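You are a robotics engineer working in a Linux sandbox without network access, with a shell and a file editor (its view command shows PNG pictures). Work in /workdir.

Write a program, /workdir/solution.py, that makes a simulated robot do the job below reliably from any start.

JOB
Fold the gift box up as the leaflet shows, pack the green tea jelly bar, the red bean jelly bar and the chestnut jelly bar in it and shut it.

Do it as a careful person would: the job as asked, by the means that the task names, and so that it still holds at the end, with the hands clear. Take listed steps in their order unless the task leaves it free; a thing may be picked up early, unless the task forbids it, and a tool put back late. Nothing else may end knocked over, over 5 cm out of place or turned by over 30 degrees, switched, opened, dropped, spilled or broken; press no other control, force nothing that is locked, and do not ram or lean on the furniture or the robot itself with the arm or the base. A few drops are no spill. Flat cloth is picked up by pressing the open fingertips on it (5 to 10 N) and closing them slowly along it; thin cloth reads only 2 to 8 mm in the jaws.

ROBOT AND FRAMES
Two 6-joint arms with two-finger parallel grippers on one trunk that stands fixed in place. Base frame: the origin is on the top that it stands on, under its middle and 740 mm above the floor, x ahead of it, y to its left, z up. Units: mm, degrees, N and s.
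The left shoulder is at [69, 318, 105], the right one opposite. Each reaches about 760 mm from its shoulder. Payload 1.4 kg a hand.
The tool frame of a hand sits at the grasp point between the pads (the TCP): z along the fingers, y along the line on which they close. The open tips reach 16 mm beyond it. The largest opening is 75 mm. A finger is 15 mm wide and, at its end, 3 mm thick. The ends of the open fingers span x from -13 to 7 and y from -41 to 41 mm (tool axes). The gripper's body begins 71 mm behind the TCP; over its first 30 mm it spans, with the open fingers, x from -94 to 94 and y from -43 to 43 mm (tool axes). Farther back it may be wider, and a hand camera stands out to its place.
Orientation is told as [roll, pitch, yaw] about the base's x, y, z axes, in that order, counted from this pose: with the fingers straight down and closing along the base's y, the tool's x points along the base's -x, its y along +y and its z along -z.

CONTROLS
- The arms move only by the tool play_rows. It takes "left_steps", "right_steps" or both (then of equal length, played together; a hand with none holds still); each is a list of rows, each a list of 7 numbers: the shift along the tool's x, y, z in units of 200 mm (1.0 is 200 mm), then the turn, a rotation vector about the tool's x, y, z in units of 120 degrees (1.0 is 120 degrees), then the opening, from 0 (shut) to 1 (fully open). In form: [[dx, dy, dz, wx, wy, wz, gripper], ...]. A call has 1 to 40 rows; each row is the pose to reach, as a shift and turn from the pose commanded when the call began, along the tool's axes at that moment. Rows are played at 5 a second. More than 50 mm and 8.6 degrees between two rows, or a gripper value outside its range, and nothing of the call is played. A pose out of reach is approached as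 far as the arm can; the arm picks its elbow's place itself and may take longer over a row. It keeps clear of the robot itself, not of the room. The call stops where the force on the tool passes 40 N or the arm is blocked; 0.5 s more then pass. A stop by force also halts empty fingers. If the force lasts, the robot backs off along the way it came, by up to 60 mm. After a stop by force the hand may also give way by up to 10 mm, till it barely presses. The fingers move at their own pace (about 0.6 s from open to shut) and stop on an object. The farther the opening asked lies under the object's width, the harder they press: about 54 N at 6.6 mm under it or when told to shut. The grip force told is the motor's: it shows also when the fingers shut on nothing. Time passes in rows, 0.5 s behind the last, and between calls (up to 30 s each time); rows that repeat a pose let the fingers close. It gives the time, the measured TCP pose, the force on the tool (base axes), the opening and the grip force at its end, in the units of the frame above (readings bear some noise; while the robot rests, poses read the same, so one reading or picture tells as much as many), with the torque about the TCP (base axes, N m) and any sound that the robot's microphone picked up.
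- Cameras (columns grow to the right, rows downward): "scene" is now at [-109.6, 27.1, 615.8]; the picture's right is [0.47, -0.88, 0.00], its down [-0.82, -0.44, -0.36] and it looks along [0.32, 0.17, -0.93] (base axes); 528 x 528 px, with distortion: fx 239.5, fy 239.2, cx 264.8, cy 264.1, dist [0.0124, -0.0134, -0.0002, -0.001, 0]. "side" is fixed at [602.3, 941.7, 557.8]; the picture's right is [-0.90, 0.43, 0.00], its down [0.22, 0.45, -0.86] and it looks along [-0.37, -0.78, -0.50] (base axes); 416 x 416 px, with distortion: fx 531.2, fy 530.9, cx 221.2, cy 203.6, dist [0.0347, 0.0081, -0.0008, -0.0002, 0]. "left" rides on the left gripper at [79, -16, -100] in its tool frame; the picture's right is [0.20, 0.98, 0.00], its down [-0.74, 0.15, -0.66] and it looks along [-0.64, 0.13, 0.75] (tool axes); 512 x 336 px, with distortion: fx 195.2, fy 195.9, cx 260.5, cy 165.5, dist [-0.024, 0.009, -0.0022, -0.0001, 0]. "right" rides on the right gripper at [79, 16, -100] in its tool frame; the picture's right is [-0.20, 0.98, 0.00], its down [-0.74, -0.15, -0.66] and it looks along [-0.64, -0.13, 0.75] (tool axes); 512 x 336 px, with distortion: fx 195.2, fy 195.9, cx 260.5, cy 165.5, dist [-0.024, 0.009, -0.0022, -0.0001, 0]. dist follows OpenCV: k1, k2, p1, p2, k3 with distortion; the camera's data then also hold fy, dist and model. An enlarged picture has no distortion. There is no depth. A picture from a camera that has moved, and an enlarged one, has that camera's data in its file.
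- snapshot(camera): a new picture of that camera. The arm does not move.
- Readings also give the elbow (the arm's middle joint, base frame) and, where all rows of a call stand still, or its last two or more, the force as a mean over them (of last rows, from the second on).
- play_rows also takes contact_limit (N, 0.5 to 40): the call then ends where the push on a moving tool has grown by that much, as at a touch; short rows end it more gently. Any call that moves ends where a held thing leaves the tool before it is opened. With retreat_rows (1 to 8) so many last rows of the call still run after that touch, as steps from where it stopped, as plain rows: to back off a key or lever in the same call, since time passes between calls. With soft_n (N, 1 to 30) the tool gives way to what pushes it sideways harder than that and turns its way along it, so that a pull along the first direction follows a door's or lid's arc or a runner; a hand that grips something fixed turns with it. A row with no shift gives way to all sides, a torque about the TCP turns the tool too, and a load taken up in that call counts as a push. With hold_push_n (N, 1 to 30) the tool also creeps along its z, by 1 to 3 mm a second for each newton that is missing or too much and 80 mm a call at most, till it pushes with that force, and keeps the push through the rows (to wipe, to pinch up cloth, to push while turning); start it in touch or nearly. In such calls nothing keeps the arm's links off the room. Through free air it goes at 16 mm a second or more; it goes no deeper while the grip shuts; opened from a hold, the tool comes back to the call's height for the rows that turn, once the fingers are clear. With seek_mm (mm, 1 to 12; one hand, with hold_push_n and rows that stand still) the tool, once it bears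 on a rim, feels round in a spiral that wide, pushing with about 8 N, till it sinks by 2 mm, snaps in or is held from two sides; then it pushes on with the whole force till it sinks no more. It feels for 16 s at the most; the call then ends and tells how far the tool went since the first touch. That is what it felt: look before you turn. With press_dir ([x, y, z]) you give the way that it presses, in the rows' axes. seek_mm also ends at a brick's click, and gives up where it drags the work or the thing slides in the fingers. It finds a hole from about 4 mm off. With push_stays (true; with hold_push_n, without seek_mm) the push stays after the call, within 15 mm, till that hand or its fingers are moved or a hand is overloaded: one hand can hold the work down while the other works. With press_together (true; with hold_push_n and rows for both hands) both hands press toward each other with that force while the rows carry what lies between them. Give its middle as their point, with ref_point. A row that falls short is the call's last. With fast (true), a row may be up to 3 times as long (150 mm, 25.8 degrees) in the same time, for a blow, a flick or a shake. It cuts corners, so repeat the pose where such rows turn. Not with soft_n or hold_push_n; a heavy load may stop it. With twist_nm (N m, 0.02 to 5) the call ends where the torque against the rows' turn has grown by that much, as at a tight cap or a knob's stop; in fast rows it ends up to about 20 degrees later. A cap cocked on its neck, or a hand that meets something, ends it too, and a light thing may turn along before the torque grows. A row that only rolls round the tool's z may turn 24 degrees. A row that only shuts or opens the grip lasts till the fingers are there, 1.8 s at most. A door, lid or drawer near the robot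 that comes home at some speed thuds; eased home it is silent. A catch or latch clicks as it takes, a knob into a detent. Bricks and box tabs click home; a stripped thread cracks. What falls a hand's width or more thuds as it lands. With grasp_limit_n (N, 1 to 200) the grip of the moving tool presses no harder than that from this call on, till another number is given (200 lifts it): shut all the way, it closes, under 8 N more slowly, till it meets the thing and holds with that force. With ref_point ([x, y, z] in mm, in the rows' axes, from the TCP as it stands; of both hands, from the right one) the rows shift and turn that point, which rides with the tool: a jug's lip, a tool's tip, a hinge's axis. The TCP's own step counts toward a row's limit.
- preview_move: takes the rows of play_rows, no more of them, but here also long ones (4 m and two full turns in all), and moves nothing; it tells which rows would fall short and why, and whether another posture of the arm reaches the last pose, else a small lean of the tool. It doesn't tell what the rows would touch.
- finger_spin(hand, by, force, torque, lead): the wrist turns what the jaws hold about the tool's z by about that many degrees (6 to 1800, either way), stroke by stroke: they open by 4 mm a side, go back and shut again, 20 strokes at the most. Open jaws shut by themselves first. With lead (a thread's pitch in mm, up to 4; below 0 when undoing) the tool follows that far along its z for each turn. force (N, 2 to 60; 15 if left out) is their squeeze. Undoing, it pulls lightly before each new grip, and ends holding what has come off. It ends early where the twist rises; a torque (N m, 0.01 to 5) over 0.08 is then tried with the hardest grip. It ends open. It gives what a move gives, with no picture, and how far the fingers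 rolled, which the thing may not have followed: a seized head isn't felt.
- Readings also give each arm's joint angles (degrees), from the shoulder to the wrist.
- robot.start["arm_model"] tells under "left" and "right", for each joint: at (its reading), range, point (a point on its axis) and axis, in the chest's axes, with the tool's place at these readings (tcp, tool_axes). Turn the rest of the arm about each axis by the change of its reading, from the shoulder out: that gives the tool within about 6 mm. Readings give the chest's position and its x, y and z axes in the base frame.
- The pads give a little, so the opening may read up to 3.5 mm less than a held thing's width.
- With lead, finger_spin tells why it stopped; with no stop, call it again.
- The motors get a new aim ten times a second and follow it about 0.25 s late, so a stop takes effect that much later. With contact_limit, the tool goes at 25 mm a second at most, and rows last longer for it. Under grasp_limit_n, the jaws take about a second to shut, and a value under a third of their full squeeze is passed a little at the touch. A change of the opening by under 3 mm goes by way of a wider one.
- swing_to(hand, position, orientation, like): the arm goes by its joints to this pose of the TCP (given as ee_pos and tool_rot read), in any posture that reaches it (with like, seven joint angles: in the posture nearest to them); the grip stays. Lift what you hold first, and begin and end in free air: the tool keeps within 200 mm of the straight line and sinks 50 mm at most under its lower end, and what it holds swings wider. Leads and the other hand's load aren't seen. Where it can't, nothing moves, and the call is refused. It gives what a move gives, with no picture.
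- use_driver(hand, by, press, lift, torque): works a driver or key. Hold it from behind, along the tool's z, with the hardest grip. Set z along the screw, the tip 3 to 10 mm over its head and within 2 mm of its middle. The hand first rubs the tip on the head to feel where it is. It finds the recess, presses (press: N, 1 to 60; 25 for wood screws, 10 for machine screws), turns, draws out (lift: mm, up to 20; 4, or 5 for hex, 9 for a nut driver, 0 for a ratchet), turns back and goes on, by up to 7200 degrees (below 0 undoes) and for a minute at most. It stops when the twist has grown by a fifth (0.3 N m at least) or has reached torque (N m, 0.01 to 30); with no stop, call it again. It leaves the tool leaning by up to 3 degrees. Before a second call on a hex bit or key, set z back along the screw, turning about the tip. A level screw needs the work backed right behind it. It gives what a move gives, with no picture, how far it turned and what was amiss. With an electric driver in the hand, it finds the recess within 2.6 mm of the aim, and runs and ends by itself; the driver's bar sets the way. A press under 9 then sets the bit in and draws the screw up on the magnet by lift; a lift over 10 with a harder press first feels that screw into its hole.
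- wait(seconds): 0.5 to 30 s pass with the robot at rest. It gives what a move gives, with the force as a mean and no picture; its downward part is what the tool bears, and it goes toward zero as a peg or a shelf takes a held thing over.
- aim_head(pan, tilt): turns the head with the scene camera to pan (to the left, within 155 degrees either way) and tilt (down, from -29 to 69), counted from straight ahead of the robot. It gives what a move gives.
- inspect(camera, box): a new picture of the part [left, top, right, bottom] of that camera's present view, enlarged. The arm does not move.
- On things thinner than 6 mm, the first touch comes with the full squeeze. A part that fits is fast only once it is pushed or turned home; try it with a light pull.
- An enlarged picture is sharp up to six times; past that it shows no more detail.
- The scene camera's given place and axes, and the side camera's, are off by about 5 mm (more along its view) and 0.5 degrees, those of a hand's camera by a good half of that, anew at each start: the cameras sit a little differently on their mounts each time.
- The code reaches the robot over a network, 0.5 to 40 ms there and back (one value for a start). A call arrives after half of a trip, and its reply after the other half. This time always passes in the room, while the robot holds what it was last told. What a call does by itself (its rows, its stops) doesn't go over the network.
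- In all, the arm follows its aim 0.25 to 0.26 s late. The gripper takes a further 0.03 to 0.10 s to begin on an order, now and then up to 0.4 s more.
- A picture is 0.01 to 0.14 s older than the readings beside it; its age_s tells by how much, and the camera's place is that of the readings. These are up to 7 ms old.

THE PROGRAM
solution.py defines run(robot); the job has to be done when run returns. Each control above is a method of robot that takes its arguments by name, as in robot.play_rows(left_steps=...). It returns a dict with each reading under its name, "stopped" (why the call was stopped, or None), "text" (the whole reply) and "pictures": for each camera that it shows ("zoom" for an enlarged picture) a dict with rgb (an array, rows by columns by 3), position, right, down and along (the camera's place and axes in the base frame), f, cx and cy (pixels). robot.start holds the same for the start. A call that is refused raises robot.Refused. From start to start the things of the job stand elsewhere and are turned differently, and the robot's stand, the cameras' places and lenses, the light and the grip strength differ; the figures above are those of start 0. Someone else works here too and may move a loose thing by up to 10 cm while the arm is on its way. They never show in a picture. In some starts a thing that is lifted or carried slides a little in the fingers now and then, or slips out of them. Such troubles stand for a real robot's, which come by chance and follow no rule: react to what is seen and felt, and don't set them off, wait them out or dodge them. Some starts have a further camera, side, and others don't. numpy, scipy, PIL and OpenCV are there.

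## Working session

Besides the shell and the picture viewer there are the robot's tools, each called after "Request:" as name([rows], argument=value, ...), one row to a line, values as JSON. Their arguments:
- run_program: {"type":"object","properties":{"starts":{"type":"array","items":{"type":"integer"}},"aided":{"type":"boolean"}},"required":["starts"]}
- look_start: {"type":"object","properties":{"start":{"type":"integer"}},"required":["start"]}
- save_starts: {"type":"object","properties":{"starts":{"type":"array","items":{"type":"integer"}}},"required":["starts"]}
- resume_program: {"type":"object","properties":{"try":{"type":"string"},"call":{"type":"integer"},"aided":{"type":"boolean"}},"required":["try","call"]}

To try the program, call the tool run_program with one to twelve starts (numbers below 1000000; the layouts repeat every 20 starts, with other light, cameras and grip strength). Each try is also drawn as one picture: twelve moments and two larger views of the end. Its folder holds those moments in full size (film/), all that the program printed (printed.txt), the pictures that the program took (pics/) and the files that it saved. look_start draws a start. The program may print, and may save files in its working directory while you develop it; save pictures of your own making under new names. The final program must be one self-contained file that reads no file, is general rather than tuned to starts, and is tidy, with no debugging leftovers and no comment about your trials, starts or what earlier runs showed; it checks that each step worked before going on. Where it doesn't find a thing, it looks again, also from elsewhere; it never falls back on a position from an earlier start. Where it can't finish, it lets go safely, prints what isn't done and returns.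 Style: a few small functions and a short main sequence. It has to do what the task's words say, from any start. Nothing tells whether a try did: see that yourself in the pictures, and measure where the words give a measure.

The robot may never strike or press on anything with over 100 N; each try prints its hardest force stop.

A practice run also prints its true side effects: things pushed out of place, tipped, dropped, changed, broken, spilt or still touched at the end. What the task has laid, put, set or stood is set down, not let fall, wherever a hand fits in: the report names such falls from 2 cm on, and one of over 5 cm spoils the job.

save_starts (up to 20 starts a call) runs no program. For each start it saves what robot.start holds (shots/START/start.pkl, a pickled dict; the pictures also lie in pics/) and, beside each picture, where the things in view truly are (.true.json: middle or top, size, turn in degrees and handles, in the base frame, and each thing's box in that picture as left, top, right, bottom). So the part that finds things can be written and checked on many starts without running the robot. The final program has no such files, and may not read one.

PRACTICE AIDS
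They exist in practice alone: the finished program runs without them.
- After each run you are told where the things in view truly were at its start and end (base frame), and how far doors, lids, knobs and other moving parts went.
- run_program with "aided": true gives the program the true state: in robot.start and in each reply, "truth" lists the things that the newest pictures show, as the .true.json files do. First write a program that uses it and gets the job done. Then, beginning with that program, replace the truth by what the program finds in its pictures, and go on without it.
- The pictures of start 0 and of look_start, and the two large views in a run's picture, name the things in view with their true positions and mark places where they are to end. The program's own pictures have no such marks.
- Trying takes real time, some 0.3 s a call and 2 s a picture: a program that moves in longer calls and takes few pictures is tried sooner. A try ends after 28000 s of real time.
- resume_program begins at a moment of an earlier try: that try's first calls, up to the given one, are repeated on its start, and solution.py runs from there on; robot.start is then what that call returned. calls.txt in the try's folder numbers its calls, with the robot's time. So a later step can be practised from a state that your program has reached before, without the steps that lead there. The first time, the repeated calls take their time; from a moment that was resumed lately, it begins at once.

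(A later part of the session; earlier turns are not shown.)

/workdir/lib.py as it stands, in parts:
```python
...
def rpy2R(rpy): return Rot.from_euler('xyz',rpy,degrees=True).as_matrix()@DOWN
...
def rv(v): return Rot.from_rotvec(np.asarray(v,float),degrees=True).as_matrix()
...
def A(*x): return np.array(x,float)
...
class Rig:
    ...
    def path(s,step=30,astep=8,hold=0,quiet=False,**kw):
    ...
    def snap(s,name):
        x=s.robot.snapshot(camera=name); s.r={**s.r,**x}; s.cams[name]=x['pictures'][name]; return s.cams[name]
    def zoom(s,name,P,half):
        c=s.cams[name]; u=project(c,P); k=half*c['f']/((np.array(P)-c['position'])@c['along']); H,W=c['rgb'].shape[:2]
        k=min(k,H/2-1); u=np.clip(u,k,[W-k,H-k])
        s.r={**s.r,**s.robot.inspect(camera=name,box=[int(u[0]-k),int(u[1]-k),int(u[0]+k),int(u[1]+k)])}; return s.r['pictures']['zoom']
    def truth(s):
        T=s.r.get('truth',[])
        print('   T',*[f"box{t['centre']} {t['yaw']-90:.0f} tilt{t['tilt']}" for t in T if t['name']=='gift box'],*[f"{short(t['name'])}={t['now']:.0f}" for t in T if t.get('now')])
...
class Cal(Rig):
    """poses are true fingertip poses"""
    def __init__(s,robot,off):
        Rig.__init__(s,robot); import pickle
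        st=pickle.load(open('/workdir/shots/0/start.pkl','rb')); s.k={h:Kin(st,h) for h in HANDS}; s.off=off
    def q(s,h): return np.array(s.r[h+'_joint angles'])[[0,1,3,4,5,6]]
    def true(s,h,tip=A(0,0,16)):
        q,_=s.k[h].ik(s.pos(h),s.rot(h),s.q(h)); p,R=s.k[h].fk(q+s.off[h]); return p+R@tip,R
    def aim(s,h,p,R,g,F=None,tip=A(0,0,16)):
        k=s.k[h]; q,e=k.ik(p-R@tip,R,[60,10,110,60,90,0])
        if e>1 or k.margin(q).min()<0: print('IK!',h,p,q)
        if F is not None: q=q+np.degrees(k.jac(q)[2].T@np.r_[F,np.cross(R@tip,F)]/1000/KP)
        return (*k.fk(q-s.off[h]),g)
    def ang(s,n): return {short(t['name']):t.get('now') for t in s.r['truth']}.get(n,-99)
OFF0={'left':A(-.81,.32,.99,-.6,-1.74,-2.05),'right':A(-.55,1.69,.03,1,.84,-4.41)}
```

```bash
cd /workdir && cat > solution.py <<'E'
import sys; sys.path.insert(0,'/workdir')
from lib import *
def run(robot):
    g=Cal(robot,OFF0)
    robot.aim_head(pan=0,tilt=69); g.snap('scene')
    Rb=rv([0,0,-5]); B=lambda u,v,z: A(205,98,0)+Rb@A(u,v,z); U=lambda p: Rb.T@(p-B(0,0,0))
    g.zoom('scene',B(90,0,0),60)
    RH=Rb@rv([10,-20,0])@rpy2R([0,0,90])
    H=lambda z,F=None: g.aim('right',B(-40,15,z),RH,0,F)
    def Rw(t): return Rb@rv([0,t,0])@rpy2R([0,0,-90])
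    W=lambda u,z,F=None,t=0: g.aim('left',B(u,30,z),Rw(t),0,F)
    g.path(left=[(A(300,450,130),rpy2R([0,0,-30]),0),W(125,70),W(116,10)],right=[H(90),H(50),H(15)],quiet=True)
    g.path(right=[H(2),H(0,A(0,0,-10))],step=4); print(U(g.true('right')[0]))
    g.path(left=[W(113,0,A(0,0,-1.5)),W(106,0,A(0,0,-1.5)),W(107,0,Rb@A(-4,0,-1.5))],step=4,quiet=True)
    def rep(n): print(n,'ang',g.ang('front'),'tip',U(g.true('left')[0]),'F',Rb.T@g.r['left_force'],end=' | ')
    rep('edge'); print()
    def edge(a):
        c,s=np.cos(np.radians(a)),np.sin(np.radians(a)); return W(56+51.5*c+2,51.5*s-1,Rb@A(-3*c-s,0,-3*s+c))
    for a in (15,30,45,60):
        g.path(left=[edge(a-7),edge(a)],step=4,quiet=True); rep(a); print()
    g.path(left=[W(125,40),W(120,20)],step=15,quiet=True); rep('rest'); print()
    def face(a):
        c,s=np.cos(np.radians(a)),np.sin(np.radians(a)); return W(56+38*c+3*s,38*s-3*c,None,np.clip((a-60)*.4,0,30))
    for a in (90,110,130,150,170,190):
        g.path(left=[face(x) for x in range(60 if a<100 else 80,a+1,10)],step=10,hold=1,quiet=True); rep(a)
        g.path(left=[face(x) for x in range(a-20,69,-20)]+[W(120,35)],step=20,quiet=True); rep('rest'); print()
    g.r=robot.wait(seconds=10); rep('later')
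    g.zoom('scene',B(40,0,0),160); g.truth()
E
```

```text
(no output)
```

Request:
run_program(starts=[0], aided=true)

```text
start 0: the program ran to its end; ended at 59 s after 25 calls; force stops 0; side effects: gift is still touched; picture: runs/013_start0/film.png
truly, at the start (base frame, mm): gift box middle [205.0, 98.0, 1.0], turned 85.0 degrees; green tea jelly bar middle [217.0, 413.0, 13.0], turned 3.0 degrees; gift box inside top [201.0, 98.0, 2.0], turned 85.0 degrees; red bean jelly bar middle [217.0, 485.0, 13.0], turned -4.0 degrees; chestnut jelly bar middle [217.0, 557.0, 13.0], turned 2.0 degrees; sweets tray middle [217.0, 485.0, 6.0], turned 0.0 degrees; gift box left front ear middle [275.0, -26.0, 1.0], turned to -0.0 degrees (shut 90.0, open 0.0); gift box left inner wall middle [190.0, -80.0, 1.0], turned to 0.0 degrees (shut 90.0, open 0.0); gift box left wall top middle [192.0, -52.0, 1.0], turned to 0.0 degrees (shut 90.0, open 0.0); gift box left outer wall middle [195.0, -24.0, 1.0], turned to -0.0 degrees (shut 90.0, open 0.0); gift box right inner wall middle [221.0, 275.0, 1.0], turned to 0.0 degrees (shut 90.0, open 0.0); gift box right wall top middle [218.0, 248.0, 1.0], turned to 0.0 degrees (shut 90.0, open 0.0); gift box left back ear middle [115.0, -13.0, 1.0], turned to 0.0 degrees (shut 90.0, open 0.0); gift box front wall middle [287.0, 91.0, 1.0], turned to 0.0 degrees (shut 90.0, open 0.0); gift box right outer wall middle [216.0, 219.0, 1.0], turned to 0.0 degrees (shut 90.0, open 0.0); gift box right back ear middle [135.0, 222.0, 1.0], turned to 0.0 degrees (shut 90.0, open 0.0)
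truly, at the end (base frame, mm): gift box middle [206.0, 98.0, 1.0], turned 85.0 degrees; green tea jelly bar middle [217.0, 413.0, 13.0], turned 3.0 degrees; gift box inside top [202.0, 98.0, 2.0], turned 85.0 degrees; red bean jelly bar middle [217.0, 485.0, 13.0], turned -4.0 degrees; chestnut jelly bar middle [217.0, 557.0, 13.0], turned 2.0 degrees; gift box back wall middle [124.0, 105.0, 1.0], turned to 0.0 degrees (shut 90.0, open 0.0); gift box front wall middle [287.0, 91.0, 1.0], turned to 0.6 degrees (shut 90.0, open 0.0); gift box right front ear middle [296.0, 208.0, 1.0], turned to -0.0 degrees (shut 90.0, open 0.0); gift box right back ear middle [135.0, 222.0, 1.0], turned to 0.0 degrees (shut 90.0, open 0.0); gift box right outer wall middle [216.0, 219.0, 1.0], turned to 0.0 degrees (shut 90.0, open 0.0); gift box lid middle [43.0, 112.0, 1.0], turned to -0.0 degrees (shut 90.0, open 0.0); gift box left back ear middle [115.0, -13.0, 1.0], turned to 0.0 degrees (shut 90.0, open 0.0); gift box right wall top middle [218.0, 247.0, 1.0], turned to -0.0 degrees (shut 90.0, open 0.0); gift box left outer wall middle [195.0, -24.0, 1.0], turned to 0.0 degrees (shut 90.0, open 0.0); gift box right lid wing middle [50.0, 218.0, 1.0], turned to 0.0 degrees (shut 90.0, open 0.0); gift box left front ear middle [276.0, -27.0, 1.0], turned to -0.0 degrees (shut 90.0, open 0.0)
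truly, parts that move: gift box left front ear turns from 90 (shut) to 0 (open) degrees: -0 at the start, -0 to -0 on the way, -0 at the end; gift box left inner wall turns from 90 (shut) to 0 (open) degrees: 0 at the start, 0 to 0 on the way, 0 at the end; gift box left wall top turns from 90 (shut) to 0 (open) degrees: 0 at the start, 0 to 0 on the way, -0 at the end; gift box left outer wall turns from 90 (shut) to 0 (open) degrees: -0 at the start, -0 to -0 on the way, 0 at the end; gift box right inner wall turns from 90 (shut) to 0 (open) degrees: 0 at the start, 0 to 0 on the way, 0 at the end; gift box right wall top turns from 90 (shut) to 0 (open) degrees: 0 at the start, 0 to 0 on the way, -0 at the end; gift box left back ear turns from 90 (shut) to 0 (open) degrees: 0 at the start, 0 to 0 on the way, 0 at the end; gift box front wall turns from 90 (shut) to 0 (open) degrees: 0 at the start, 0 to 1.9 on the way, 0.6 at the end
!! ['left hand out of reach, approached as far as the arm can: row 29 (row 29: the arm would meet the other arm; short by 31.0 mm and 6.0 degrees)']
t=13 r cmd [140.2 109.6  -5.9] d [10.  13.7 30.8] [ 3.9 -3.8  0.4] F [0.4, -0.8, 11.5] w 0.0 
[-41.9  15.4  -0.2]
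edge ang 1.9 tip [104.8  29.9  -2.6] F [3.4 0.1 0.3] | 
15 ang 0.6 tip [89.8 37.3  8.8] F [ 2.  -0.9  0.1] | 
30 ang 0.6 tip [83.6 37.8 19. ] F [0.3 0.1 0. ] | 
45 ang 0.6 tip [77.5 35.3 29.9] F [0.4 0.7 0.1] | 
60 ang 0.6 tip [69.4 33.5 37.3] F [1.2 0.5 0.3] | 
rest ang 0.6 tip [120.4  29.2  21.9] F [ 0.1 -0.3  0.4] | 
90 ang 0.6 tip [60.1 29.4 38. ] F [-0.5 -0.1 -1. ] | rest ang 0.6 tip [118.6  29.6  35.4] F [-1.8  1.2 -1.7] | 
110 ang 0.6 tip [46.6 30.2 36. ] F [-0.   0.4  0.5] | rest ang 0.6 tip [117.3  29.6  35.2] F [-0.7  0.3 -0.3] | 
!! ['left hand out of reach, approached as far as the arm can: row 11 (row 11: the arm would meet the other arm; short by 6.0 mm and 4.0 degrees)']
130 ang 0.6 tip [40.5 29.6 35.6] F [-1.   0.2 -0.4] | rest ang 0.6 tip [117.3  30.8  32.6] F [-3.2  0.7 -1.1] | 
!! ['left hand out of reach, approached as far as the arm can: row 11 (row 11: the arm would meet the other arm; short by 7.0 mm and 5.0 degrees)']
150 ang 0.6 tip [40.7 29.8 34.3] F [-1.   1.3  0.3] | !! ['left hand out of reach, approached as far as the arm can: row 1 (row 1: the arm would meet the other arm; short by 7.0 mm and 5.0 degrees)']
rest ang 0.6 tip [40.7 29.8 34.3] F [-0.7  0.1 -0.4] | 
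!! ['left hand out of reach, approached as far as the arm can: row 8 (row 8: the arm would meet the other arm; short by 8.0 mm and 5.0 degrees)']
170 ang 0.6 tip [42.2 30.1 36.5] F [-0.7  0.7  0.1] | !! ['left hand out of reach, approached as far as the arm can: row 1 (row 1: the arm would meet the other arm; short by 11.0 mm and 3.0 degrees)']
rest ang 0.6 tip [42.3 30.1 36.4] F [-1.  1.  0.] | 
!! ['left hand out of reach, approached as far as the arm can: row 7 (row 7: the arm would meet the other arm; short by 7.0 mm and 5.0 degrees)']
190 ang 0.6 tip [39.8 30.9 34.1] F [-0.4 -0.2 -0.1] | !! ['left hand out of reach, approached as far as the arm can: row 1 (row 1: the arm would meet the other arm; short by 16.0 mm and 3.0 degrees)']
rest ang 0.6 tip [39.8 30.9 34.1] F [0.1 0.5 0.2] | 
later ang 0.6 tip [39.9 30.7 34. ] F [-0.9  0.9 -0.3] |    T box[206.0, 98.0, 1.0] -5 tilt0 front=1
```

```bash
cd /workdir && cat > solution.py <<'E'
import sys; sys.path.insert(0,'/workdir')
from lib import *
def run(robot):
    g=Cal(robot,OFF0)
    robot.aim_head(pan=0,tilt=69); g.snap('scene')
    Rb=rv([0,0,-5]); B=lambda u,v,z: A(205,98,0)+Rb@A(u,v,z); U=lambda p: Rb.T@(p-B(0,0,0))
    g.zoom('scene',B(90,0,0),60)
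    RH=Rb@rv([20,-20,0])@rpy2R([0,0,90])
    H=lambda z,F=None,v=15: g.aim('right',B(-45,v,z),RH,0,F)
    def Rw(t): return Rb@rv([0,t,0])@rpy2R([0,0,-90])
    W=lambda u,z,F=None,t=0: g.aim('left',B(u,25,z),Rw(t),0,F)
    g.path(left=[(A(300,450,130),rpy2R([0,0,-30]),0),W(125,70),W(116,10)],quiet=True)
    g.path(right=[H(90,v=-100),H(50),H(15)],quiet=True)
    g.path(right=[H(2),H(0,A(0,0,-16))],step=6); print(U(g.true('right')[0]))
    def rep(n): print(n,'ang',g.ang('front'),'tip',U(g.true('left')[0]),'F',Rb.T@g.r['left_force'],end=' | ')
    def edge(a,N):
        c,s=np.cos(np.radians(a)),np.sin(np.radians(a)); return W(56+51.5*c+0,51.5*s-3,Rb@A(-N*c-2*s,0,-N*s+2*c*min(1,a/15)))
    for N in (8,12,16):
        g.path(left=[W(116,10),W(113,-3,A(0,0,-1.5)),W(106,-3,A(0,0,-1.5)),W(106,-3,Rb@A(-N,0,-2))],step=5,quiet=True)
        rep('edge'); print()
        for a in (8,16,30):
            g.path(left=[edge(a,N)],step=2,quiet=True); rep(a); print()
        if g.ang('front')>10: break
    else: return
    for a in (45,60):
        g.path(left=[edge(a,4)],step=6,quiet=True); rep(a); print()
    g.path(left=[W(125,40),W(120,20)],step=15,quiet=True); rep('rest'); print()
    def face(a):
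        c,s=np.cos(np.radians(a)),np.sin(np.radians(a)); return W(56+38*c+3*s,38*s-3*c-3,Rb@A(-3*s,0,3*c),np.clip((a-60)*.4,0,30))
    for a in (90,110,130,150,170,190):
        if a==150: g.path(right=[H(40),H(60,v=-150)],quiet=True)
        g.path(left=[face(x) for x in range(60 if a<100 else 80,a+1,10)],step=10,hold=1,quiet=True); rep(a)
        g.path(left=[face(x) for x in range(a-20,69,-20)]+[W(120,35)],step=20,quiet=True); rep('rest'); print()
    g.r=robot.wait(seconds=10); rep('later')
    g.zoom('scene',B(40,0,0),160); g.truth()
E
```

```text
(no output)
```

Request:
run_program(starts=[0], aided=true)

```text
start 0: the program ran to its end; ended at 75 s after 28 calls; force stops 0; side effects: none; picture: runs/014_start0/film.png
truly, at the start (base frame, mm): gift box middle [205.0, 98.0, 1.0], turned 85.0 degrees; green tea jelly bar middle [217.0, 413.0, 13.0], turned 3.0 degrees; gift box inside top [201.0, 98.0, 2.0], turned 85.0 degrees; red bean jelly bar middle [217.0, 485.0, 13.0], turned -4.0 degrees; chestnut jelly bar middle [217.0, 557.0, 13.0], turned 2.0 degrees; sweets tray middle [217.0, 485.0, 6.0], turned 0.0 degrees; gift box left front ear middle [275.0, -26.0, 1.0], turned to -0.0 degrees (shut 90.0, open 0.0); gift box left inner wall middle [190.0, -80.0, 1.0], turned to 0.0 degrees (shut 90.0, open 0.0); gift box left wall top middle [192.0, -52.0, 1.0], turned to 0.0 degrees (shut 90.0, open 0.0); gift box left outer wall middle [195.0, -24.0, 1.0], turned to -0.0 degrees (shut 90.0, open 0.0); gift box right inner wall middle [221.0, 275.0, 1.0], turned to 0.0 degrees (shut 90.0, open 0.0); gift box right wall top middle [218.0, 248.0, 1.0], turned to 0.0 degrees (shut 90.0, open 0.0); gift box left back ear middle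 [115.0, -13.0, 1.0], turned to 0.0 degrees (shut 90.0, open 0.0); gift box front wall middle [287.0, 91.0, 1.0], turned to 0.0 degrees (shut 90.0, open 0.0); gift box right outer wall middle [216.0, 219.0, 1.0], turned to 0.0 degrees (shut 90.0, open 0.0); gift box right back ear middle [135.0, 222.0, 1.0], turned to 0.0 degrees (shut 90.0, open 0.0)
truly, at the end (base frame, mm): gift box middle [202.0, 96.0, 1.0], turned 86.0 degrees; green tea jelly bar middle [217.0, 413.0, 13.0], turned 3.0 degrees; gift box inside top [198.0, 96.0, 2.0], turned 86.0 degrees; red bean jelly bar middle [217.0, 485.0, 13.0], turned -4.0 degrees; chestnut jelly bar middle [217.0, 557.0, 13.0], turned 2.0 degrees; gift box front wall middle [284.0, 90.0, 2.0], turned to 2.8 degrees (shut 90.0, open 0.0); gift box left back ear middle [114.0, -16.0, 1.0], turned to 0.0 degrees (shut 90.0, open 0.0); gift box left wall top middle [192.0, -54.0, 1.0], turned to -0.0 degrees (shut 90.0, open 0.0); gift box left inner wall middle [190.0, -82.0, 1.0], turned to -0.0 degrees (shut 90.0, open 0.0); gift box left outer wall middle [194.0, -26.0, 1.0], turned to 0.0 degrees (shut 90.0, open 0.0); gift box right front ear middle [291.0, 208.0, 2.0], turned to -0.0 degrees (shut 90.0, open 0.0); gift box left lid wing middle [30.0, 1.0, 1.0], turned to 0.0 degrees (shut 90.0, open 0.0); gift box left front ear middle [274.0, -27.0, 2.0], turned to -0.0 degrees (shut 90.0, open 0.0); gift box right outer wall middle [211.0, 218.0, 1.0], turned to 0.0 degrees (shut 90.0, open 0.0); gift box back wall middle [120.0, 102.0, 1.0], turned to 0.0 degrees (shut 90.0, open 0.0); gift box right wall top middle [213.0, 246.0, 1.0], turned to -0.0 degrees (shut 90.0, open 0.0)
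truly, parts that move: gift box left front ear turns from 90 (shut) to 0 (open) degrees: -0 at the start, -0 to -0 on the way, -0 at the end; gift box left inner wall turns from 90 (shut) to 0 (open) degrees: 0 at the start, 0 to 0 on the way, -0 at the end; gift box left wall top turns from 90 (shut) to 0 (open) degrees: 0 at the start, 0 to 0 on the way, -0 at the end; gift box left outer wall turns from 90 (shut) to 0 (open) degrees: -0 at the start, -0 to 0.1 on the way, 0 at the end; gift box right inner wall turns from 90 (shut) to 0 (open) degrees: 0 at the start, 0 to 0 on the way, 0 at the end; gift box right wall top turns from 90 (shut) to 0 (open) degrees: 0 at the start, 0 to 0 on the way, -0 at the end; gift box left back ear turns from 90 (shut) to 0 (open) degrees: 0 at the start, 0 to 0 on the way, 0 at the end; gift box front wall turns from 90 (shut) to 0 (open) degrees: 0 at the start, 0 to 19.5 on the way, 2.8 at the end
t=15 r cmd [127.1  78.4 -27. ] d [16.8 40.9 52.2] [10.6 -5.7 -0.2] F [-0.1, -0.5, 16.6] w 0.0 
[-48.   13.3  -0. ]
edge ang 0.0 tip [103.5  25.2  -5. ] F [8.8 0.5 1.8] | 
8 ang 4.1 tip [103.5  25.8  -0.8] F [ 7.   0.3 -0.3] | 
16 ang 11.1 tip [102.2  26.2   5.6] F [ 8.1 -0.1 -0.7] | 
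30 ang 19.5 tip [97.9 27.4 15.3] F [ 8.1  1.2 -0.9] | 
45 ang 2.8 tip [65.6 32.5 26.2] F [-0.2 -0.  -0.3] | 
60 ang 2.8 tip [57.3 31.1 34.7] F [ 0.7 -0.5  0.4] | 
rest ang 2.8 tip [119.6  24.3  21.9] F [0.9 0.2 0. ] | 
90 ang 2.8 tip [38.5 29.8 37.3] F [-0.4  0.4 -0.7] | rest ang 2.8 tip [117.   25.1  35.2] F [-0.   0.4  0.2] | 
110 ang 2.8 tip [29.  27.8 35.2] F [-0.7  0.9  0.1] | rest ang 2.8 tip [116.4  25.1  34.8] F [-2.7  1.7 -0.6] | 
130 ang 2.8 tip [24.5 25.3 27.6] F [0.1 0.4 0.5] | rest ang 2.8 tip [116.6  24.9  35.2] F [ 0.   1.1 -0.1] | 
150 ang 2.8 tip [21.4 24.8 16.1] F [-0.   0.4  0.1] | rest ang 2.8 tip [116.9  24.1  34.6] F [ 0.7 -0.3  0.2] | 
170 ang 2.8 tip [22.  22.8  0.7] F [ 0.1 -0.2  0.1] | rest ang 2.8 tip [115.5  25.6  34.2] F [-2.3  1.1  0. ] | 
190 ang 2.8 tip [23.5 21.7 -1.5] F [ 2.2 -2.4  7.9] | rest ang 2.8 tip [116.5  24.3  35.3] F [-1.6  1.1 -0.5] | 
later ang 2.8 tip [116.7  24.4  35.5] F [-0.3  0.3  0.9] |    T box[202.0, 96.0, 1.0] -4 tilt0 front=3
```

```bash
cd /workdir && grep -n play runs/014_start0/calls.txt | head -9 | tr '\n' ';'; cat > solution.py <<'E'
import sys; sys.path.insert(0,'/workdir')
from lib import *
def run(robot):
    g=Cal(robot,OFF0)
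    Rb=rv([0,0,-5]); B=lambda u,v,z: A(205,98,0)+Rb@A(u,v,z); U=lambda p: Rb.T@(p-B(0,0,0))
    RH=Rb@rv([20,-20,0])@rpy2R([0,0,90])
    H=lambda z,F=None,v=15: g.aim('right',B(-45,v,z),RH,0,F)
    def Rw(t): return Rb@rv([0,t,0])@rpy2R([0,0,-90])
    W=lambda u,z,F=None,t=0: g.aim('left',B(u,25,z),Rw(t),0,F)
    g.cmd={'right':H(0,A(0,0,-16)),'left':W(106,-3,Rb@A(-8,0,-2))}
    def rep(n): print(n,'ang',g.ang('front'),'tip',U(g.true('left')[0]),'F',Rb.T@g.r['left_force'],end=' | ')
    def edge(a,N):
        c,s=np.cos(np.radians(a)),np.sin(np.radians(a)); return W(54+51.5*c+0,51.5*s-3,Rb@A(-N,0,0),a/4)
    for a,N in ((8,8),(16,8),(30,8),(40,8),(50,6),(60,5)):
        g.path(left=[edge(a,N)],step=3,quiet=True); rep(a); print()
    g.path(left=[W(125,40),W(120,20)],step=15,quiet=True); rep('rest'); print()
    if g.ang('front')<15: return
    def face(a):
        c,s=np.cos(np.radians(a)),np.sin(np.radians(a)); return W(54+36*c+3*s,36*s-3*c-3,Rb@A(-5*s,0,5*c),30)
    for a in (90,110,130,150,170,190):
        if a==150: g.path(right=[H(40),H(60,v=-150)],quiet=True)
        g.path(left=[W(110,18,None,30)]+[face(x) for x in range(40,a+1,10)],step=10,hold=1,quiet=True); rep(a)
        g.path(left=[face(x) for x in range(a-20,69,-20)]+[W(120,25,None,30)],step=20,quiet=True); rep('rest'); print()
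    g.r=robot.wait(seconds=10); rep('later')
    g.truth()
E
```

```text
4:4 6.6 s play_rows;5:5 11.3 s play_rows;6:6 14.8 s play_rows;7:7 18.9 s play_rows;8:8 20.6 s play_rows;9:9 22.0 s play_rows;10:10 23.5 s play_rows;11:11 24.8 s play_rows;12:12 25.7 s play_rows;
```

Request:
resume_program(try="014_start0", call=7, aided=true)

```text
start 0: the program ran to its end; ended at 55 s after 21 calls; force stops 0; side effects: gift front is still touched; picture: runs/015_start0/film.png
truly, at the start (base frame, mm): gift box middle [205.0, 98.0, 1.0], turned 85.0 degrees; green tea jelly bar middle [217.0, 413.0, 13.0], turned 3.0 degrees; gift box inside top [201.0, 98.0, 2.0], turned 85.0 degrees; red bean jelly bar middle [217.0, 485.0, 13.0], turned -4.0 degrees; chestnut jelly bar middle [217.0, 557.0, 13.0], turned 2.0 degrees; sweets tray middle [217.0, 485.0, 6.0], turned 0.0 degrees; gift box left front ear middle [275.0, -26.0, 1.0], turned to -0.0 degrees (shut 90.0, open 0.0); gift box left inner wall middle [190.0, -80.0, 1.0], turned to 0.0 degrees (shut 90.0, open 0.0); gift box left wall top middle [192.0, -52.0, 1.0], turned to 0.0 degrees (shut 90.0, open 0.0); gift box left outer wall middle [195.0, -24.0, 1.0], turned to -0.0 degrees (shut 90.0, open 0.0); gift box right inner wall middle [221.0, 275.0, 1.0], turned to 0.0 degrees (shut 90.0, open 0.0); gift box right wall top middle [218.0, 248.0, 1.0], turned to 0.0 degrees (shut 90.0, open 0.0); gift box left back ear middle [115.0, -13.0, 1.0], turned to 0.0 degrees (shut 90.0, open 0.0); gift box front wall middle [287.0, 91.0, 1.0], turned to 0.0 degrees (shut 90.0, open 0.0); gift box right outer wall middle [216.0, 219.0, 1.0], turned to 0.0 degrees (shut 90.0, open 0.0); gift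 box right back ear middle [135.0, 222.0, 1.0], turned to 0.0 degrees (shut 90.0, open 0.0)
truly, at the end (base frame, mm): gift box middle [161.0, 98.0, 8.0], turned 87.0 degrees; green tea jelly bar middle [217.0, 413.0, 13.0], turned 3.0 degrees; gift box inside top [157.0, 98.0, 9.0], turned 87.0 degrees; red bean jelly bar middle [217.0, 485.0, 13.0], turned -4.0 degrees; chestnut jelly bar middle [217.0, 557.0, 13.0], turned 2.0 degrees; gift box front wall middle [227.0, 94.0, 36.0], turned to 61.6 degrees (shut 90.0, open 0.0); gift box left wall top middle [153.0, -52.0, 8.0], turned to -0.0 degrees (shut 90.0, open 0.0); gift box left inner wall middle [151.0, -80.0, 8.0], turned to -0.0 degrees (shut 90.0, open 0.0); gift box left outer wall middle [155.0, -24.0, 8.0], turned to -0.0 degrees (shut 90.0, open 0.0); gift box right front ear middle [233.0, 212.0, 35.0], turned to -0.0 degrees (shut 90.0, open 0.0); gift box left front ear middle [220.0, -24.0, 35.0], turned to -0.0 degrees (shut 90.0, open 0.0); gift box left back ear middle [75.0, -15.0, 3.0], turned to 0.0 degrees (shut 90.0, open 0.0); gift box right outer wall middle [168.0, 220.0, 8.0], turned to -0.1 degrees (shut 90.0, open 0.0); gift box right wall top middle [170.0, 248.0, 8.0], turned to 0.0 degrees (shut 90.0, open 0.0); gift box back wall middle [79.0, 102.0, 3.0], turned to 2.1 degrees (shut 90.0, open 0.0); gift box right inner wall middle [171.0, 276.0, 8.0], turned to 0.0 degrees (shut 90.0, open 0.0)
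truly, parts that move: gift box left front ear turns from 90 (shut) to 0 (open) degrees: -0 at the start, -0 to -0 on the way, -0 at the end; gift box left inner wall turns from 90 (shut) to 0 (open) degrees: 0 at the start, 0 to 0 on the way, -0 at the end; gift box left wall top turns from 90 (shut) to 0 (open) degrees: 0 at the start, 0 to 0 on the way, -0 at the end; gift box left outer wall turns from 90 (shut) to 0 (open) degrees: -0 at the start, -0 to 0.1 on the way, -0 at the end; gift box right inner wall turns from 90 (shut) to 0 (open) degrees: 0 at the start, 0 to 0 on the way, 0 at the end; gift box right wall top turns from 90 (shut) to 0 (open) degrees: 0 at the start, 0 to 0 on the way, 0 at the end; gift box left back ear turns from 90 (shut) to 0 (open) degrees: 0 at the start, 0 to 0 on the way, 0 at the end; gift box front wall turns from 90 (shut) to 0 (open) degrees: 0 at the start, 0 to 115.4 on the way, 61.6 at the end
m can: row 1 (row 1: joint 4 at its end (1 is at the shoulder); short by 9.0 mm and 1.0 degrees)']
rest ang 35.9 tip [92.6 28.  18.7] F [2.8 0.2 0.6] | 
IK! left [316.8 113.3  18. ] [ 34.7  44.3  71.3  91.   75.6 -63.7]
!! ['left hand out of reach, approached as far as the arm can: row 1 (row 1: joint 4 at its end (1 is at the shoulder); short by 7.0 mm and 1.0 degrees)']
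130 ang 35.8 tip [93.6 27.4 19. ] F [ 2.5 -1.4  0. ] | IK! left [326.7 112.4  25. ] [ 34.1  46.3  66.2  94.3  75.9 -64.3]
!! ['left hand out of reach, approached as far as the arm can: row 5 (row 5: joint 4 at its end (1 is at the shoulder); short by 12.0 mm and 2.0 degrees)']
rest ang 115.4 tip [37.1 27.1 29.6] F [ 3.2 -0.8 -0.3] | 
IK! left [316.8 113.3  18. ] [ 34.7  44.3  71.3  91.   75.6 -63.7]
!! ['left hand out of reach, approached as far as the arm can: row 2 (row 2: joint 4 at its end (1 is at the shoulder); short by 10.0 mm and 0.0 degrees)']
150 ang 73.4 tip [34.4 27.5 32.2] F [-0.5  0.7  0.1] | IK! left [326.7 112.4  25. ] [ 34.1  46.3  66.2  94.3  75.9 -64.3]
!! ['left hand out of reach, approached as far as the arm can: row 2 (row 2: joint 4 at its end (1 is at the shoulder); short by 4.0 mm and 1.0 degrees)']
rest ang 72.6 tip [18.5 26.1 32.7] F [ 0.3 -0.2 -0.9] | 
IK! left [316.8 113.3  18. ] [ 34.7  44.3  71.3  91.   75.6 -63.7]
!! ['left hand out of reach, approached as far as the arm can: row 3 (row 3: joint 4 at its end (1 is at the shoulder); short by 10.0 mm and 0.0 degrees)']
170 ang 60.3 tip [31.3 24.9 31.6] F [-0.   0.1  0.7] | IK! left [326.7 112.4  25. ] [ 34.1  46.3  66.2  94.3  75.9 -64.3]
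!! ['left hand out of reach, approached as far as the arm can: row 5 (row 5: joint 4 at its end (1 is at the shoulder); short by 13.0 mm and 2.0 degrees)']
rest ang 62.3 tip [22.9 28.  35. ] F [ 0.1  0.  -0.2] | 
IK! left [316.8 113.3  18. ] [ 34.7  44.3  71.3  91.   75.6 -63.7]
!! ['left hand out of reach, approached as far as the arm can: row 3 (row 3: joint 4 at its end (1 is at the shoulder); short by 11.0 mm and 0.0 degrees)']
190 ang 58.0 tip [39.4 27.6 30.8] F [-0.7  0.6  0.8] | IK! left [326.7 112.4  25. ] [ 34.1  46.3  66.2  94.3  75.9 -64.3]
!! ['left hand out of reach, approached as far as the arm can: row 6 (row 6: joint 4 at its end (1 is at the shoulder); short by 12.0 mm and 2.0 degrees)']
rest ang 61.6 tip [22.2 28.8 34.8] F [ 0.   0.  -0.6] | 
later ang 61.6 tip [22.4 28.7 34.9] F [0.5 0.8 0. ] |    T box[161.0, 98.0, 8.0] -3 tilt4 front=62 Louter=-0 back=2
```

```bash
cd /workdir && grep -v '^IK\|^!!' runs/015_start0/printed.txt | cut -c1-100 | head -12
```

```text
8 ang 8.2 tip [102.8  25.7   2.6] F [ 5.9  1.7 -0.8] | 
16 ang 14.6 tip [101.3  25.7   9.2] F [ 6.4  1.3 -0.4] | 
30 ang 33.0 tip [94.7 26.4 23.2] F [ 5.7 -0.5  0.8] | 
40 ang 52.4 tip [83.2 26.1 36.1] F [ 5.6 -0.1  2.7] | 
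50 ang 61.9 tip [76.9 26.5 40.8] F [4.1 0.4 3. ] | 
60 ang 76.1 tip [65.6 26.9 45.7] F [ 1.8  0.2 -0.1] | 
rest ang 35.7 tip [119.   26.1  19.1] F [0.3 0.  0.9] | 
90 ang 35.7 tip [110.   25.2  17.7] F [-1.3  1.1 -0.1] | IK! left [326.7 112.4  25. ] [ 34.1  46.3  
rest ang 35.7 tip [100.3  26.9  17.4] F [0.8 0.3 0.2] | 
110 ang 35.7 tip [100.2  26.4  17.1] F [ 0.9 -0.1  0.2] | IK! left [326.7 112.4  25. ] [ 34.1  46.3 
rest ang 35.9 tip [92.6 28.  18.7] F [2.8 0.2 0.6] | 
130 ang 35.8 tip [93.6 27.4 19. ] F [ 2.5 -1.4  0. ] | IK! left [326.7 112.4  25. ] [ 34.1  46.3  66
```

```bash
cd /workdir
cat runs/015_start0/calls.txt | sed -n '6,16p' | tr '\n' ';'; cat > solution.py <<'E'
import sys; sys.path.insert(0,'/workdir')
from lib import *
def run(robot):
    g=Cal(robot,OFF0)
    Rb=rv([0,0,-4]); B=lambda u,v,z: A(202,97,0)+Rb@A(u,v,z); U=lambda p: Rb.T@(p-B(0,0,0))
    RH=Rb@rv([20,-20,0])@rpy2R([0,0,90])
    H=lambda z,F=None,u=-100: g.aim('right',B(u,15,z),RH,0,F)
    def Rw(t): return Rb@rv([0,t,0])@rpy2R([0,0,-90])
    W=lambda u,z,F=None,t=0: g.aim('left',B(u,25,z),Rw(t),0,F)
    def rep(n): print(n,'ang',g.ang('front'),'tip',U(g.true('left')[0]),'F',Rb.T@g.r['left_force'],end=' | ')
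    g.cmd['right']=g.aim('right',B(-45,15,0),RH,0,A(0,0,-16))
    g.path(right=[H(20,u=-45),H(20),H(2),H(0,A(0,0,-12))],step=12,quiet=True)
    def face(a):
        c,s=np.cos(np.radians(a)),np.sin(np.radians(a)); return W(56+36*c+3*s,36*s-3*c-3,Rb@A(-4*s,0,4*c),15)
    for i,a in enumerate((110,140,160,180,200,200,200)):
        g.path(left=[W(112,24,None,15)]+[face(x) for x in range(50,a+1,10)],step=10,hold=1,quiet=True); rep(a)
        if i==6: g.r=robot.wait(seconds=10)
        g.path(left=[face(x) for x in range(a-20,69,-20)]+[W(112,28,None,15)],step=20,quiet=True); rep('rest'); print()
    g.r=robot.wait(seconds=15); rep('later')
    g.truth()
E
```

```text
6 14.8 s play_rows;7 18.9 s play_rows;8 20.4 s play_rows;9 21.6 s play_rows;10 23.1 s play_rows;11 24.4 s play_rows;12 25.7 s play_rows;13 26.6 s play_rows;14 28.5 s play_rows;15 29.9 s play_rows;16 30.6 s play_rows;
```

Request:
resume_program(try="015_start0", call=14, aided=true)

```text
start 0: the program ran to its end; ended at 105 s after 17 calls; force stops 0; side effects: none; picture: runs/016_start0/film.png
truly, at the start (base frame, mm): gift box middle [205.0, 98.0, 1.0], turned 85.0 degrees; green tea jelly bar middle [217.0, 413.0, 13.0], turned 3.0 degrees; gift box inside top [201.0, 98.0, 2.0], turned 85.0 degrees; red bean jelly bar middle [217.0, 485.0, 13.0], turned -4.0 degrees; chestnut jelly bar middle [217.0, 557.0, 13.0], turned 2.0 degrees; sweets tray middle [217.0, 485.0, 6.0], turned 0.0 degrees; gift box left front ear middle [275.0, -26.0, 1.0], turned to -0.0 degrees (shut 90.0, open 0.0); gift box left inner wall middle [190.0, -80.0, 1.0], turned to 0.0 degrees (shut 90.0, open 0.0); gift box left wall top middle [192.0, -52.0, 1.0], turned to 0.0 degrees (shut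 90.0, open 0.0); gift box left outer wall middle [195.0, -24.0, 1.0], turned to -0.0 degrees (shut 90.0, open 0.0); gift box right inner wall middle [221.0, 275.0, 1.0], turned to 0.0 degrees (shut 90.0, open 0.0); gift box right wall top middle [218.0, 248.0, 1.0], turned to 0.0 degrees (shut 90.0, open 0.0); gift box left back ear middle [115.0, -13.0, 1.0], turned to 0.0 degrees (shut 90.0, open 0.0); gift box front wall middle [287.0, 91.0, 1.0], turned to 0.0 degrees (shut 90.0, open 0.0); gift box right outer wall middle [216.0, 219.0, 1.0], turned to 0.0 degrees (shut 90.0, open 0.0); gift box right back ear middle [135.0, 222.0, 1.0], turned to 0.0 degrees (shut 90.0, open 0.0)
truly, at the end (base frame, mm): gift box middle [179.0, 102.0, 1.0], turned 88.0 degrees; green tea jelly bar middle [217.0, 413.0, 13.0], turned 3.0 degrees; gift box inside top [175.0, 102.0, 2.0], turned 88.0 degrees; red bean jelly bar middle [217.0, 485.0, 13.0], turned -4.0 degrees; chestnut jelly bar middle [217.0, 557.0, 13.0], turned 2.0 degrees; gift box back wall middle [97.0, 105.0, 1.0], turned to -0.0 degrees (shut 90.0, open 0.0); gift box front wall middle [256.0, 98.0, 16.0], turned to 34.6 degrees (shut 90.0, open 0.0); gift box lid middle [17.0, 109.0, 1.0], turned to 0.0 degrees (shut 90.0, open 0.0); gift box right back ear middle [104.0, 223.0, 1.0], turned to 0.1 degrees (shut 90.0, open 0.0); gift box right front ear middle [260.0, 216.0, 15.0], turned to -0.0 degrees (shut 90.0, open 0.0); gift box right outer wall middle [185.0, 223.0, 1.0], turned to 0.0 degrees (shut 90.0, open 0.0); gift box left back ear middle [94.0, -13.0, 1.0], turned to 0.0 degrees (shut 90.0, open 0.0); gift box right lid wing middle [19.0, 215.0, 1.0], turned to 0.0 degrees (shut 90.0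, open 0.0); gift box left outer wall middle [174.0, -20.0, 1.0], turned to 0.1 degrees (shut 90.0, open 0.0); gift box left front ear middle [250.0, -19.0, 15.0], turned to -0.0 degrees (shut 90.0, open 0.0); gift box right wall top middle [186.0, 252.0, 1.0], turned to -0.0 degrees (shut 90.0, open 0.0)
truly, parts that move: gift box left front ear turns from 90 (shut) to 0 (open) degrees: -0 at the start, -0 to -0 on the way, -0 at the end; gift box left inner wall turns from 90 (shut) to 0 (open) degrees: 0 at the start, 0 to 0 on the way, 0 at the end; gift box left wall top turns from 90 (shut) to 0 (open) degrees: 0 at the start, 0 to 0 on the way, 0 at the end; gift box left outer wall turns from 90 (shut) to 0 (open) degrees: -0 at the start, -0 to 0.1 on the way, 0.1 at the end; gift box right inner wall turns from 90 (shut) to 0 (open) degrees: 0 at the start, 0 to 0 on the way, 0 at the end; gift box right wall top turns from 90 (shut) to 0 (open) degrees: 0 at the start, 0 to 0 on the way, -0 at the end; gift box left back ear turns from 90 (shut) to 0 (open) degrees: 0 at the start, 0 to 0 on the way, 0 at the end; gift box front wall turns from 90 (shut) to 0 (open) degrees: 0 at the start, 0 to 76.1 on the way, 34.6 at the end
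!! ["right hand out of reach, approached as far as the arm can: row 12 (row 12: the arm would meet the robot's body; short by 4.0 mm and 0.0 degrees)"]
110 ang 35.0 tip [25.2 30.6 33.1] F [ 2.  -1.4  0.1] | rest ang 35.0 tip [110.2  24.2  28.9] F [-2.8  0.8  0. ] | 
140 ang 35.0 tip [16.9 26.7 19.7] F [ 1.5 -1.   1. ] | rest ang 35.0 tip [110.1  24.3  29.1] F [-3.   0.9 -0.6] | 
160 ang 34.8 tip [18.2 24.4  8.5] F [-0.2 -0.   0.3] | rest ang 34.8 tip [110.7  23.5  29.3] F [-0.9  2.  -0.8] | 
180 ang 34.6 tip [21.2 22.4 -1.9] F [0.6 0.2 2.7] | rest ang 34.6 tip [110.5  23.2  29.5] F [ 0.5 -1.  -0.1] | 
200 ang 34.6 tip [23.9 21.8 -2.8] F [ 0.5 -1.  11.4] | rest ang 34.6 tip [110.7  23.8  29.1] F [-2.7  1.8  0.4] | 
200 ang 34.6 tip [24.5 21.6 -2.7] F [-0.5 -0.4 11. ] | rest ang 34.6 tip [112.   23.6  29.3] F [ 1.5 -1.8  0.1] | 
200 ang 34.6 tip [23.9 21.5 -2.8] F [-0.6  0.2 11.3] | rest ang 34.6 tip [110.7  22.2  29.7] F [ 0.9 -0.7  0. ] | 
later ang 34.6 tip [111.2  22.9  29.6] F [0.4 0.  0.8] |    T box[179.0, 102.0, 1.0] -2 tilt0 front=35 Lbackear=0 Router=0
```

```bash
cd /workdir
python3 - <<'E'
s=open('solution.py').read()
s=s.replace("u=-100: g.aim","u=-80: g.aim").replace("g.path(right=[H(20,u=-45),H(20),H(2),H(0,A(0,0,-12))],step=12,quiet=True)","g.path(right=[H(0,u=-47),H(20,u=-47)],step=10,hold=1,quiet=True); g.path(right=[H(20),H(2),H(0,A(0,0,-12))],step=10,quiet=True); g.truth()")
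s=s.replace("W(112,24,None,15)","W(112,16,None,15)").replace("(110,140,160,180,200,200,200)","(110,140,160,180,200,200)").replace("i==6","i==5").replace("rep('rest'); print()","rep('rest'); print()\n        if g.ang('front')<40: return")
open('solution.py','w').write(s)
E
```

```text
(no output)
```

Request:
resume_program(try="015_start0", call=14, aided=true)

```text
start 0: the program ran to its end; ended at 100 s after 16 calls; force stops 0; side effects: gift back is still touched; picture: runs/017_start0/film.png
truly, at the start (base frame, mm): gift box middle [205.0, 98.0, 1.0], turned 85.0 degrees; green tea jelly bar middle [217.0, 413.0, 13.0], turned 3.0 degrees; gift box inside top [201.0, 98.0, 2.0], turned 85.0 degrees; red bean jelly bar middle [217.0, 485.0, 13.0], turned -4.0 degrees; chestnut jelly bar middle [217.0, 557.0, 13.0], turned 2.0 degrees; sweets tray middle [217.0, 485.0, 6.0], turned 0.0 degrees; gift box left front ear middle [275.0, -26.0, 1.0], turned to -0.0 degrees (shut 90.0, open 0.0); gift box left inner wall middle [190.0, -80.0, 1.0], turned to 0.0 degrees (shut 90.0, open 0.0); gift box left wall top middle [192.0, -52.0, 1.0], turned to 0.0 degrees (shut 90.0, open 0.0); gift box left outer wall middle [195.0, -24.0, 1.0], turned to -0.0 degrees (shut 90.0, open 0.0); gift box right inner wall middle [221.0, 275.0, 1.0], turned to 0.0 degrees (shut 90.0, open 0.0); gift box right wall top middle [218.0, 248.0, 1.0], turned to 0.0 degrees (shut 90.0, open 0.0); gift box left back ear middle [115.0, -13.0, 1.0], turned to 0.0 degrees (shut 90.0, open 0.0); gift box front wall middle [287.0, 91.0, 1.0], turned to 0.0 degrees (shut 90.0, open 0.0); gift box right outer wall middle [216.0, 219.0, 1.0], turned to 0.0 degrees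 (shut 90.0, open 0.0); gift box right back ear middle [135.0, 222.0, 1.0], turned to 0.0 degrees (shut 90.0, open 0.0)
truly, at the end (base frame, mm): gift box middle [204.0, 99.0, 1.0], turned 86.0 degrees; green tea jelly bar middle [217.0, 413.0, 13.0], turned 3.0 degrees; gift box inside top [200.0, 100.0, 2.0], turned 86.0 degrees; red bean jelly bar middle [217.0, 485.0, 13.0], turned -4.0 degrees; chestnut jelly bar middle [217.0, 557.0, 13.0], turned 2.0 degrees; gift box back wall middle [122.0, 105.0, 1.0], turned to -0.0 degrees (shut 90.0, open 0.0); gift box front wall middle [255.0, 96.0, 26.0], turned to 99.5 degrees (shut 90.0, open 0.0); gift box lid middle [41.0, 111.0, 1.0], turned to 0.0 degrees (shut 90.0, open 0.0); gift box right front ear middle [280.0, 205.0, 28.0], turned to -44.2 degrees (shut 90.0, open 0.0); gift box right back ear middle [132.0, 223.0, 1.0], turned to 0.0 degrees (shut 90.0, open 0.0); gift box left back ear middle [115.0, -12.0, 1.0], turned to 0.0 degrees (shut 90.0, open 0.0); gift box right lid wing middle [47.0, 218.0, 1.0], turned to 0.0 degrees (shut 90.0, open 0.0); gift box right outer wall middle [212.0, 221.0, 1.0], turned to 0.0 degrees (shut 90.0, open 0.0); gift box left lid wing middle [31.0, 5.0, 1.0], turned to 0.0 degrees (shut 90.0, open 0.0); gift box left outer wall middle [195.0, -22.0, 1.0], turned to 0.0 degrees (shut 90.0, open 0.0); gift box tuck flap middle [-36.0, 117.0, 1.0], turned to -0.0 degrees (shut 90.0, open 0.0)
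truly, parts that move: gift box left front ear turns from 90 (shut) to 0 (open) degrees: -0 at the start, -0 to -0 on the way, -0 at the end; gift box left inner wall turns from 90 (shut) to 0 (open) degrees: 0 at the start, 0 to 0 on the way, 0 at the end; gift box left wall top turns from 90 (shut) to 0 (open) degrees: 0 at the start, 0 to 0 on the way, 0 at the end; gift box left outer wall turns from 90 (shut) to 0 (open) degrees: -0 at the start, -0 to 0.1 on the way, 0 at the end; gift box right inner wall turns from 90 (shut) to 0 (open) degrees: 0 at the start, 0 to 0 on the way, 0 at the end; gift box right wall top turns from 90 (shut) to 0 (open) degrees: 0 at the start, 0 to 0 on the way, -0 at the end; gift box left back ear turns from 90 (shut) to 0 (open) degrees: 0 at the start, 0 to 0 on the way, 0 at the end; gift box front wall turns from 90 (shut) to 0 (open) degrees: 0 at the start, 0 to 166.9 on the way, 99.5 at the end
!! ["right hand out of reach, approached as far as the arm can: row 7 (row 7: the arm would meet the robot's body; short by 4.0 mm and 1.0 degrees)"]
   T box[204.0, 98.0, 1.0] -5 tilt0 front=36 Lbackear=0 Router=0
110 ang 117.3 tip [38.  27.8 32.2] F [ 2.1 -0.1  0.5] | rest ang 58.5 tip [111.6  22.5  29.2] F [-0.9  0.8 -0.1] | 
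140 ang 139.5 tip [25.2 27.9 23.3] F [2.7 0.2 2.9] | rest ang 71.2 tip [111.4  23.6  28.6] F [-2.5  2.3 -0.3] | 
160 ang 145.0 tip [23.1 27.  19.6] F [2.7 0.3 6.6] | rest ang 77.5 tip [110.8  24.3  28.9] F [-1.2  0.4 -0.2] | 
180 ang 148.8 tip [22.  26.4 16.8] F [ 1.  -1.9 12.6] | rest ang 82.5 tip [110.2  23.9  29.1] F [-1.5  1.1 -1.4] | 
200 ang 151.6 tip [22.1 26.6 14.5] F [ 0.2 -0.7 19.6] | rest ang 86.3 tip [110.1  23.8  29.4] F [ 1.6 -0.9  0.1] | 
200 ang 153.4 tip [20.9 25.9 13.5] F [ 1.3 -2.  22.1] | rest ang 99.5 tip [111.6  24.1  29. ] F [ 1.  -1.   0.4] | 
later ang 99.5 tip [111.4  23.9  28.7] F [-0.1 -0.  -0.5] |    T box[204.0, 99.0, 1.0] -4 tilt0 front=100 Lfrontear=-44
```

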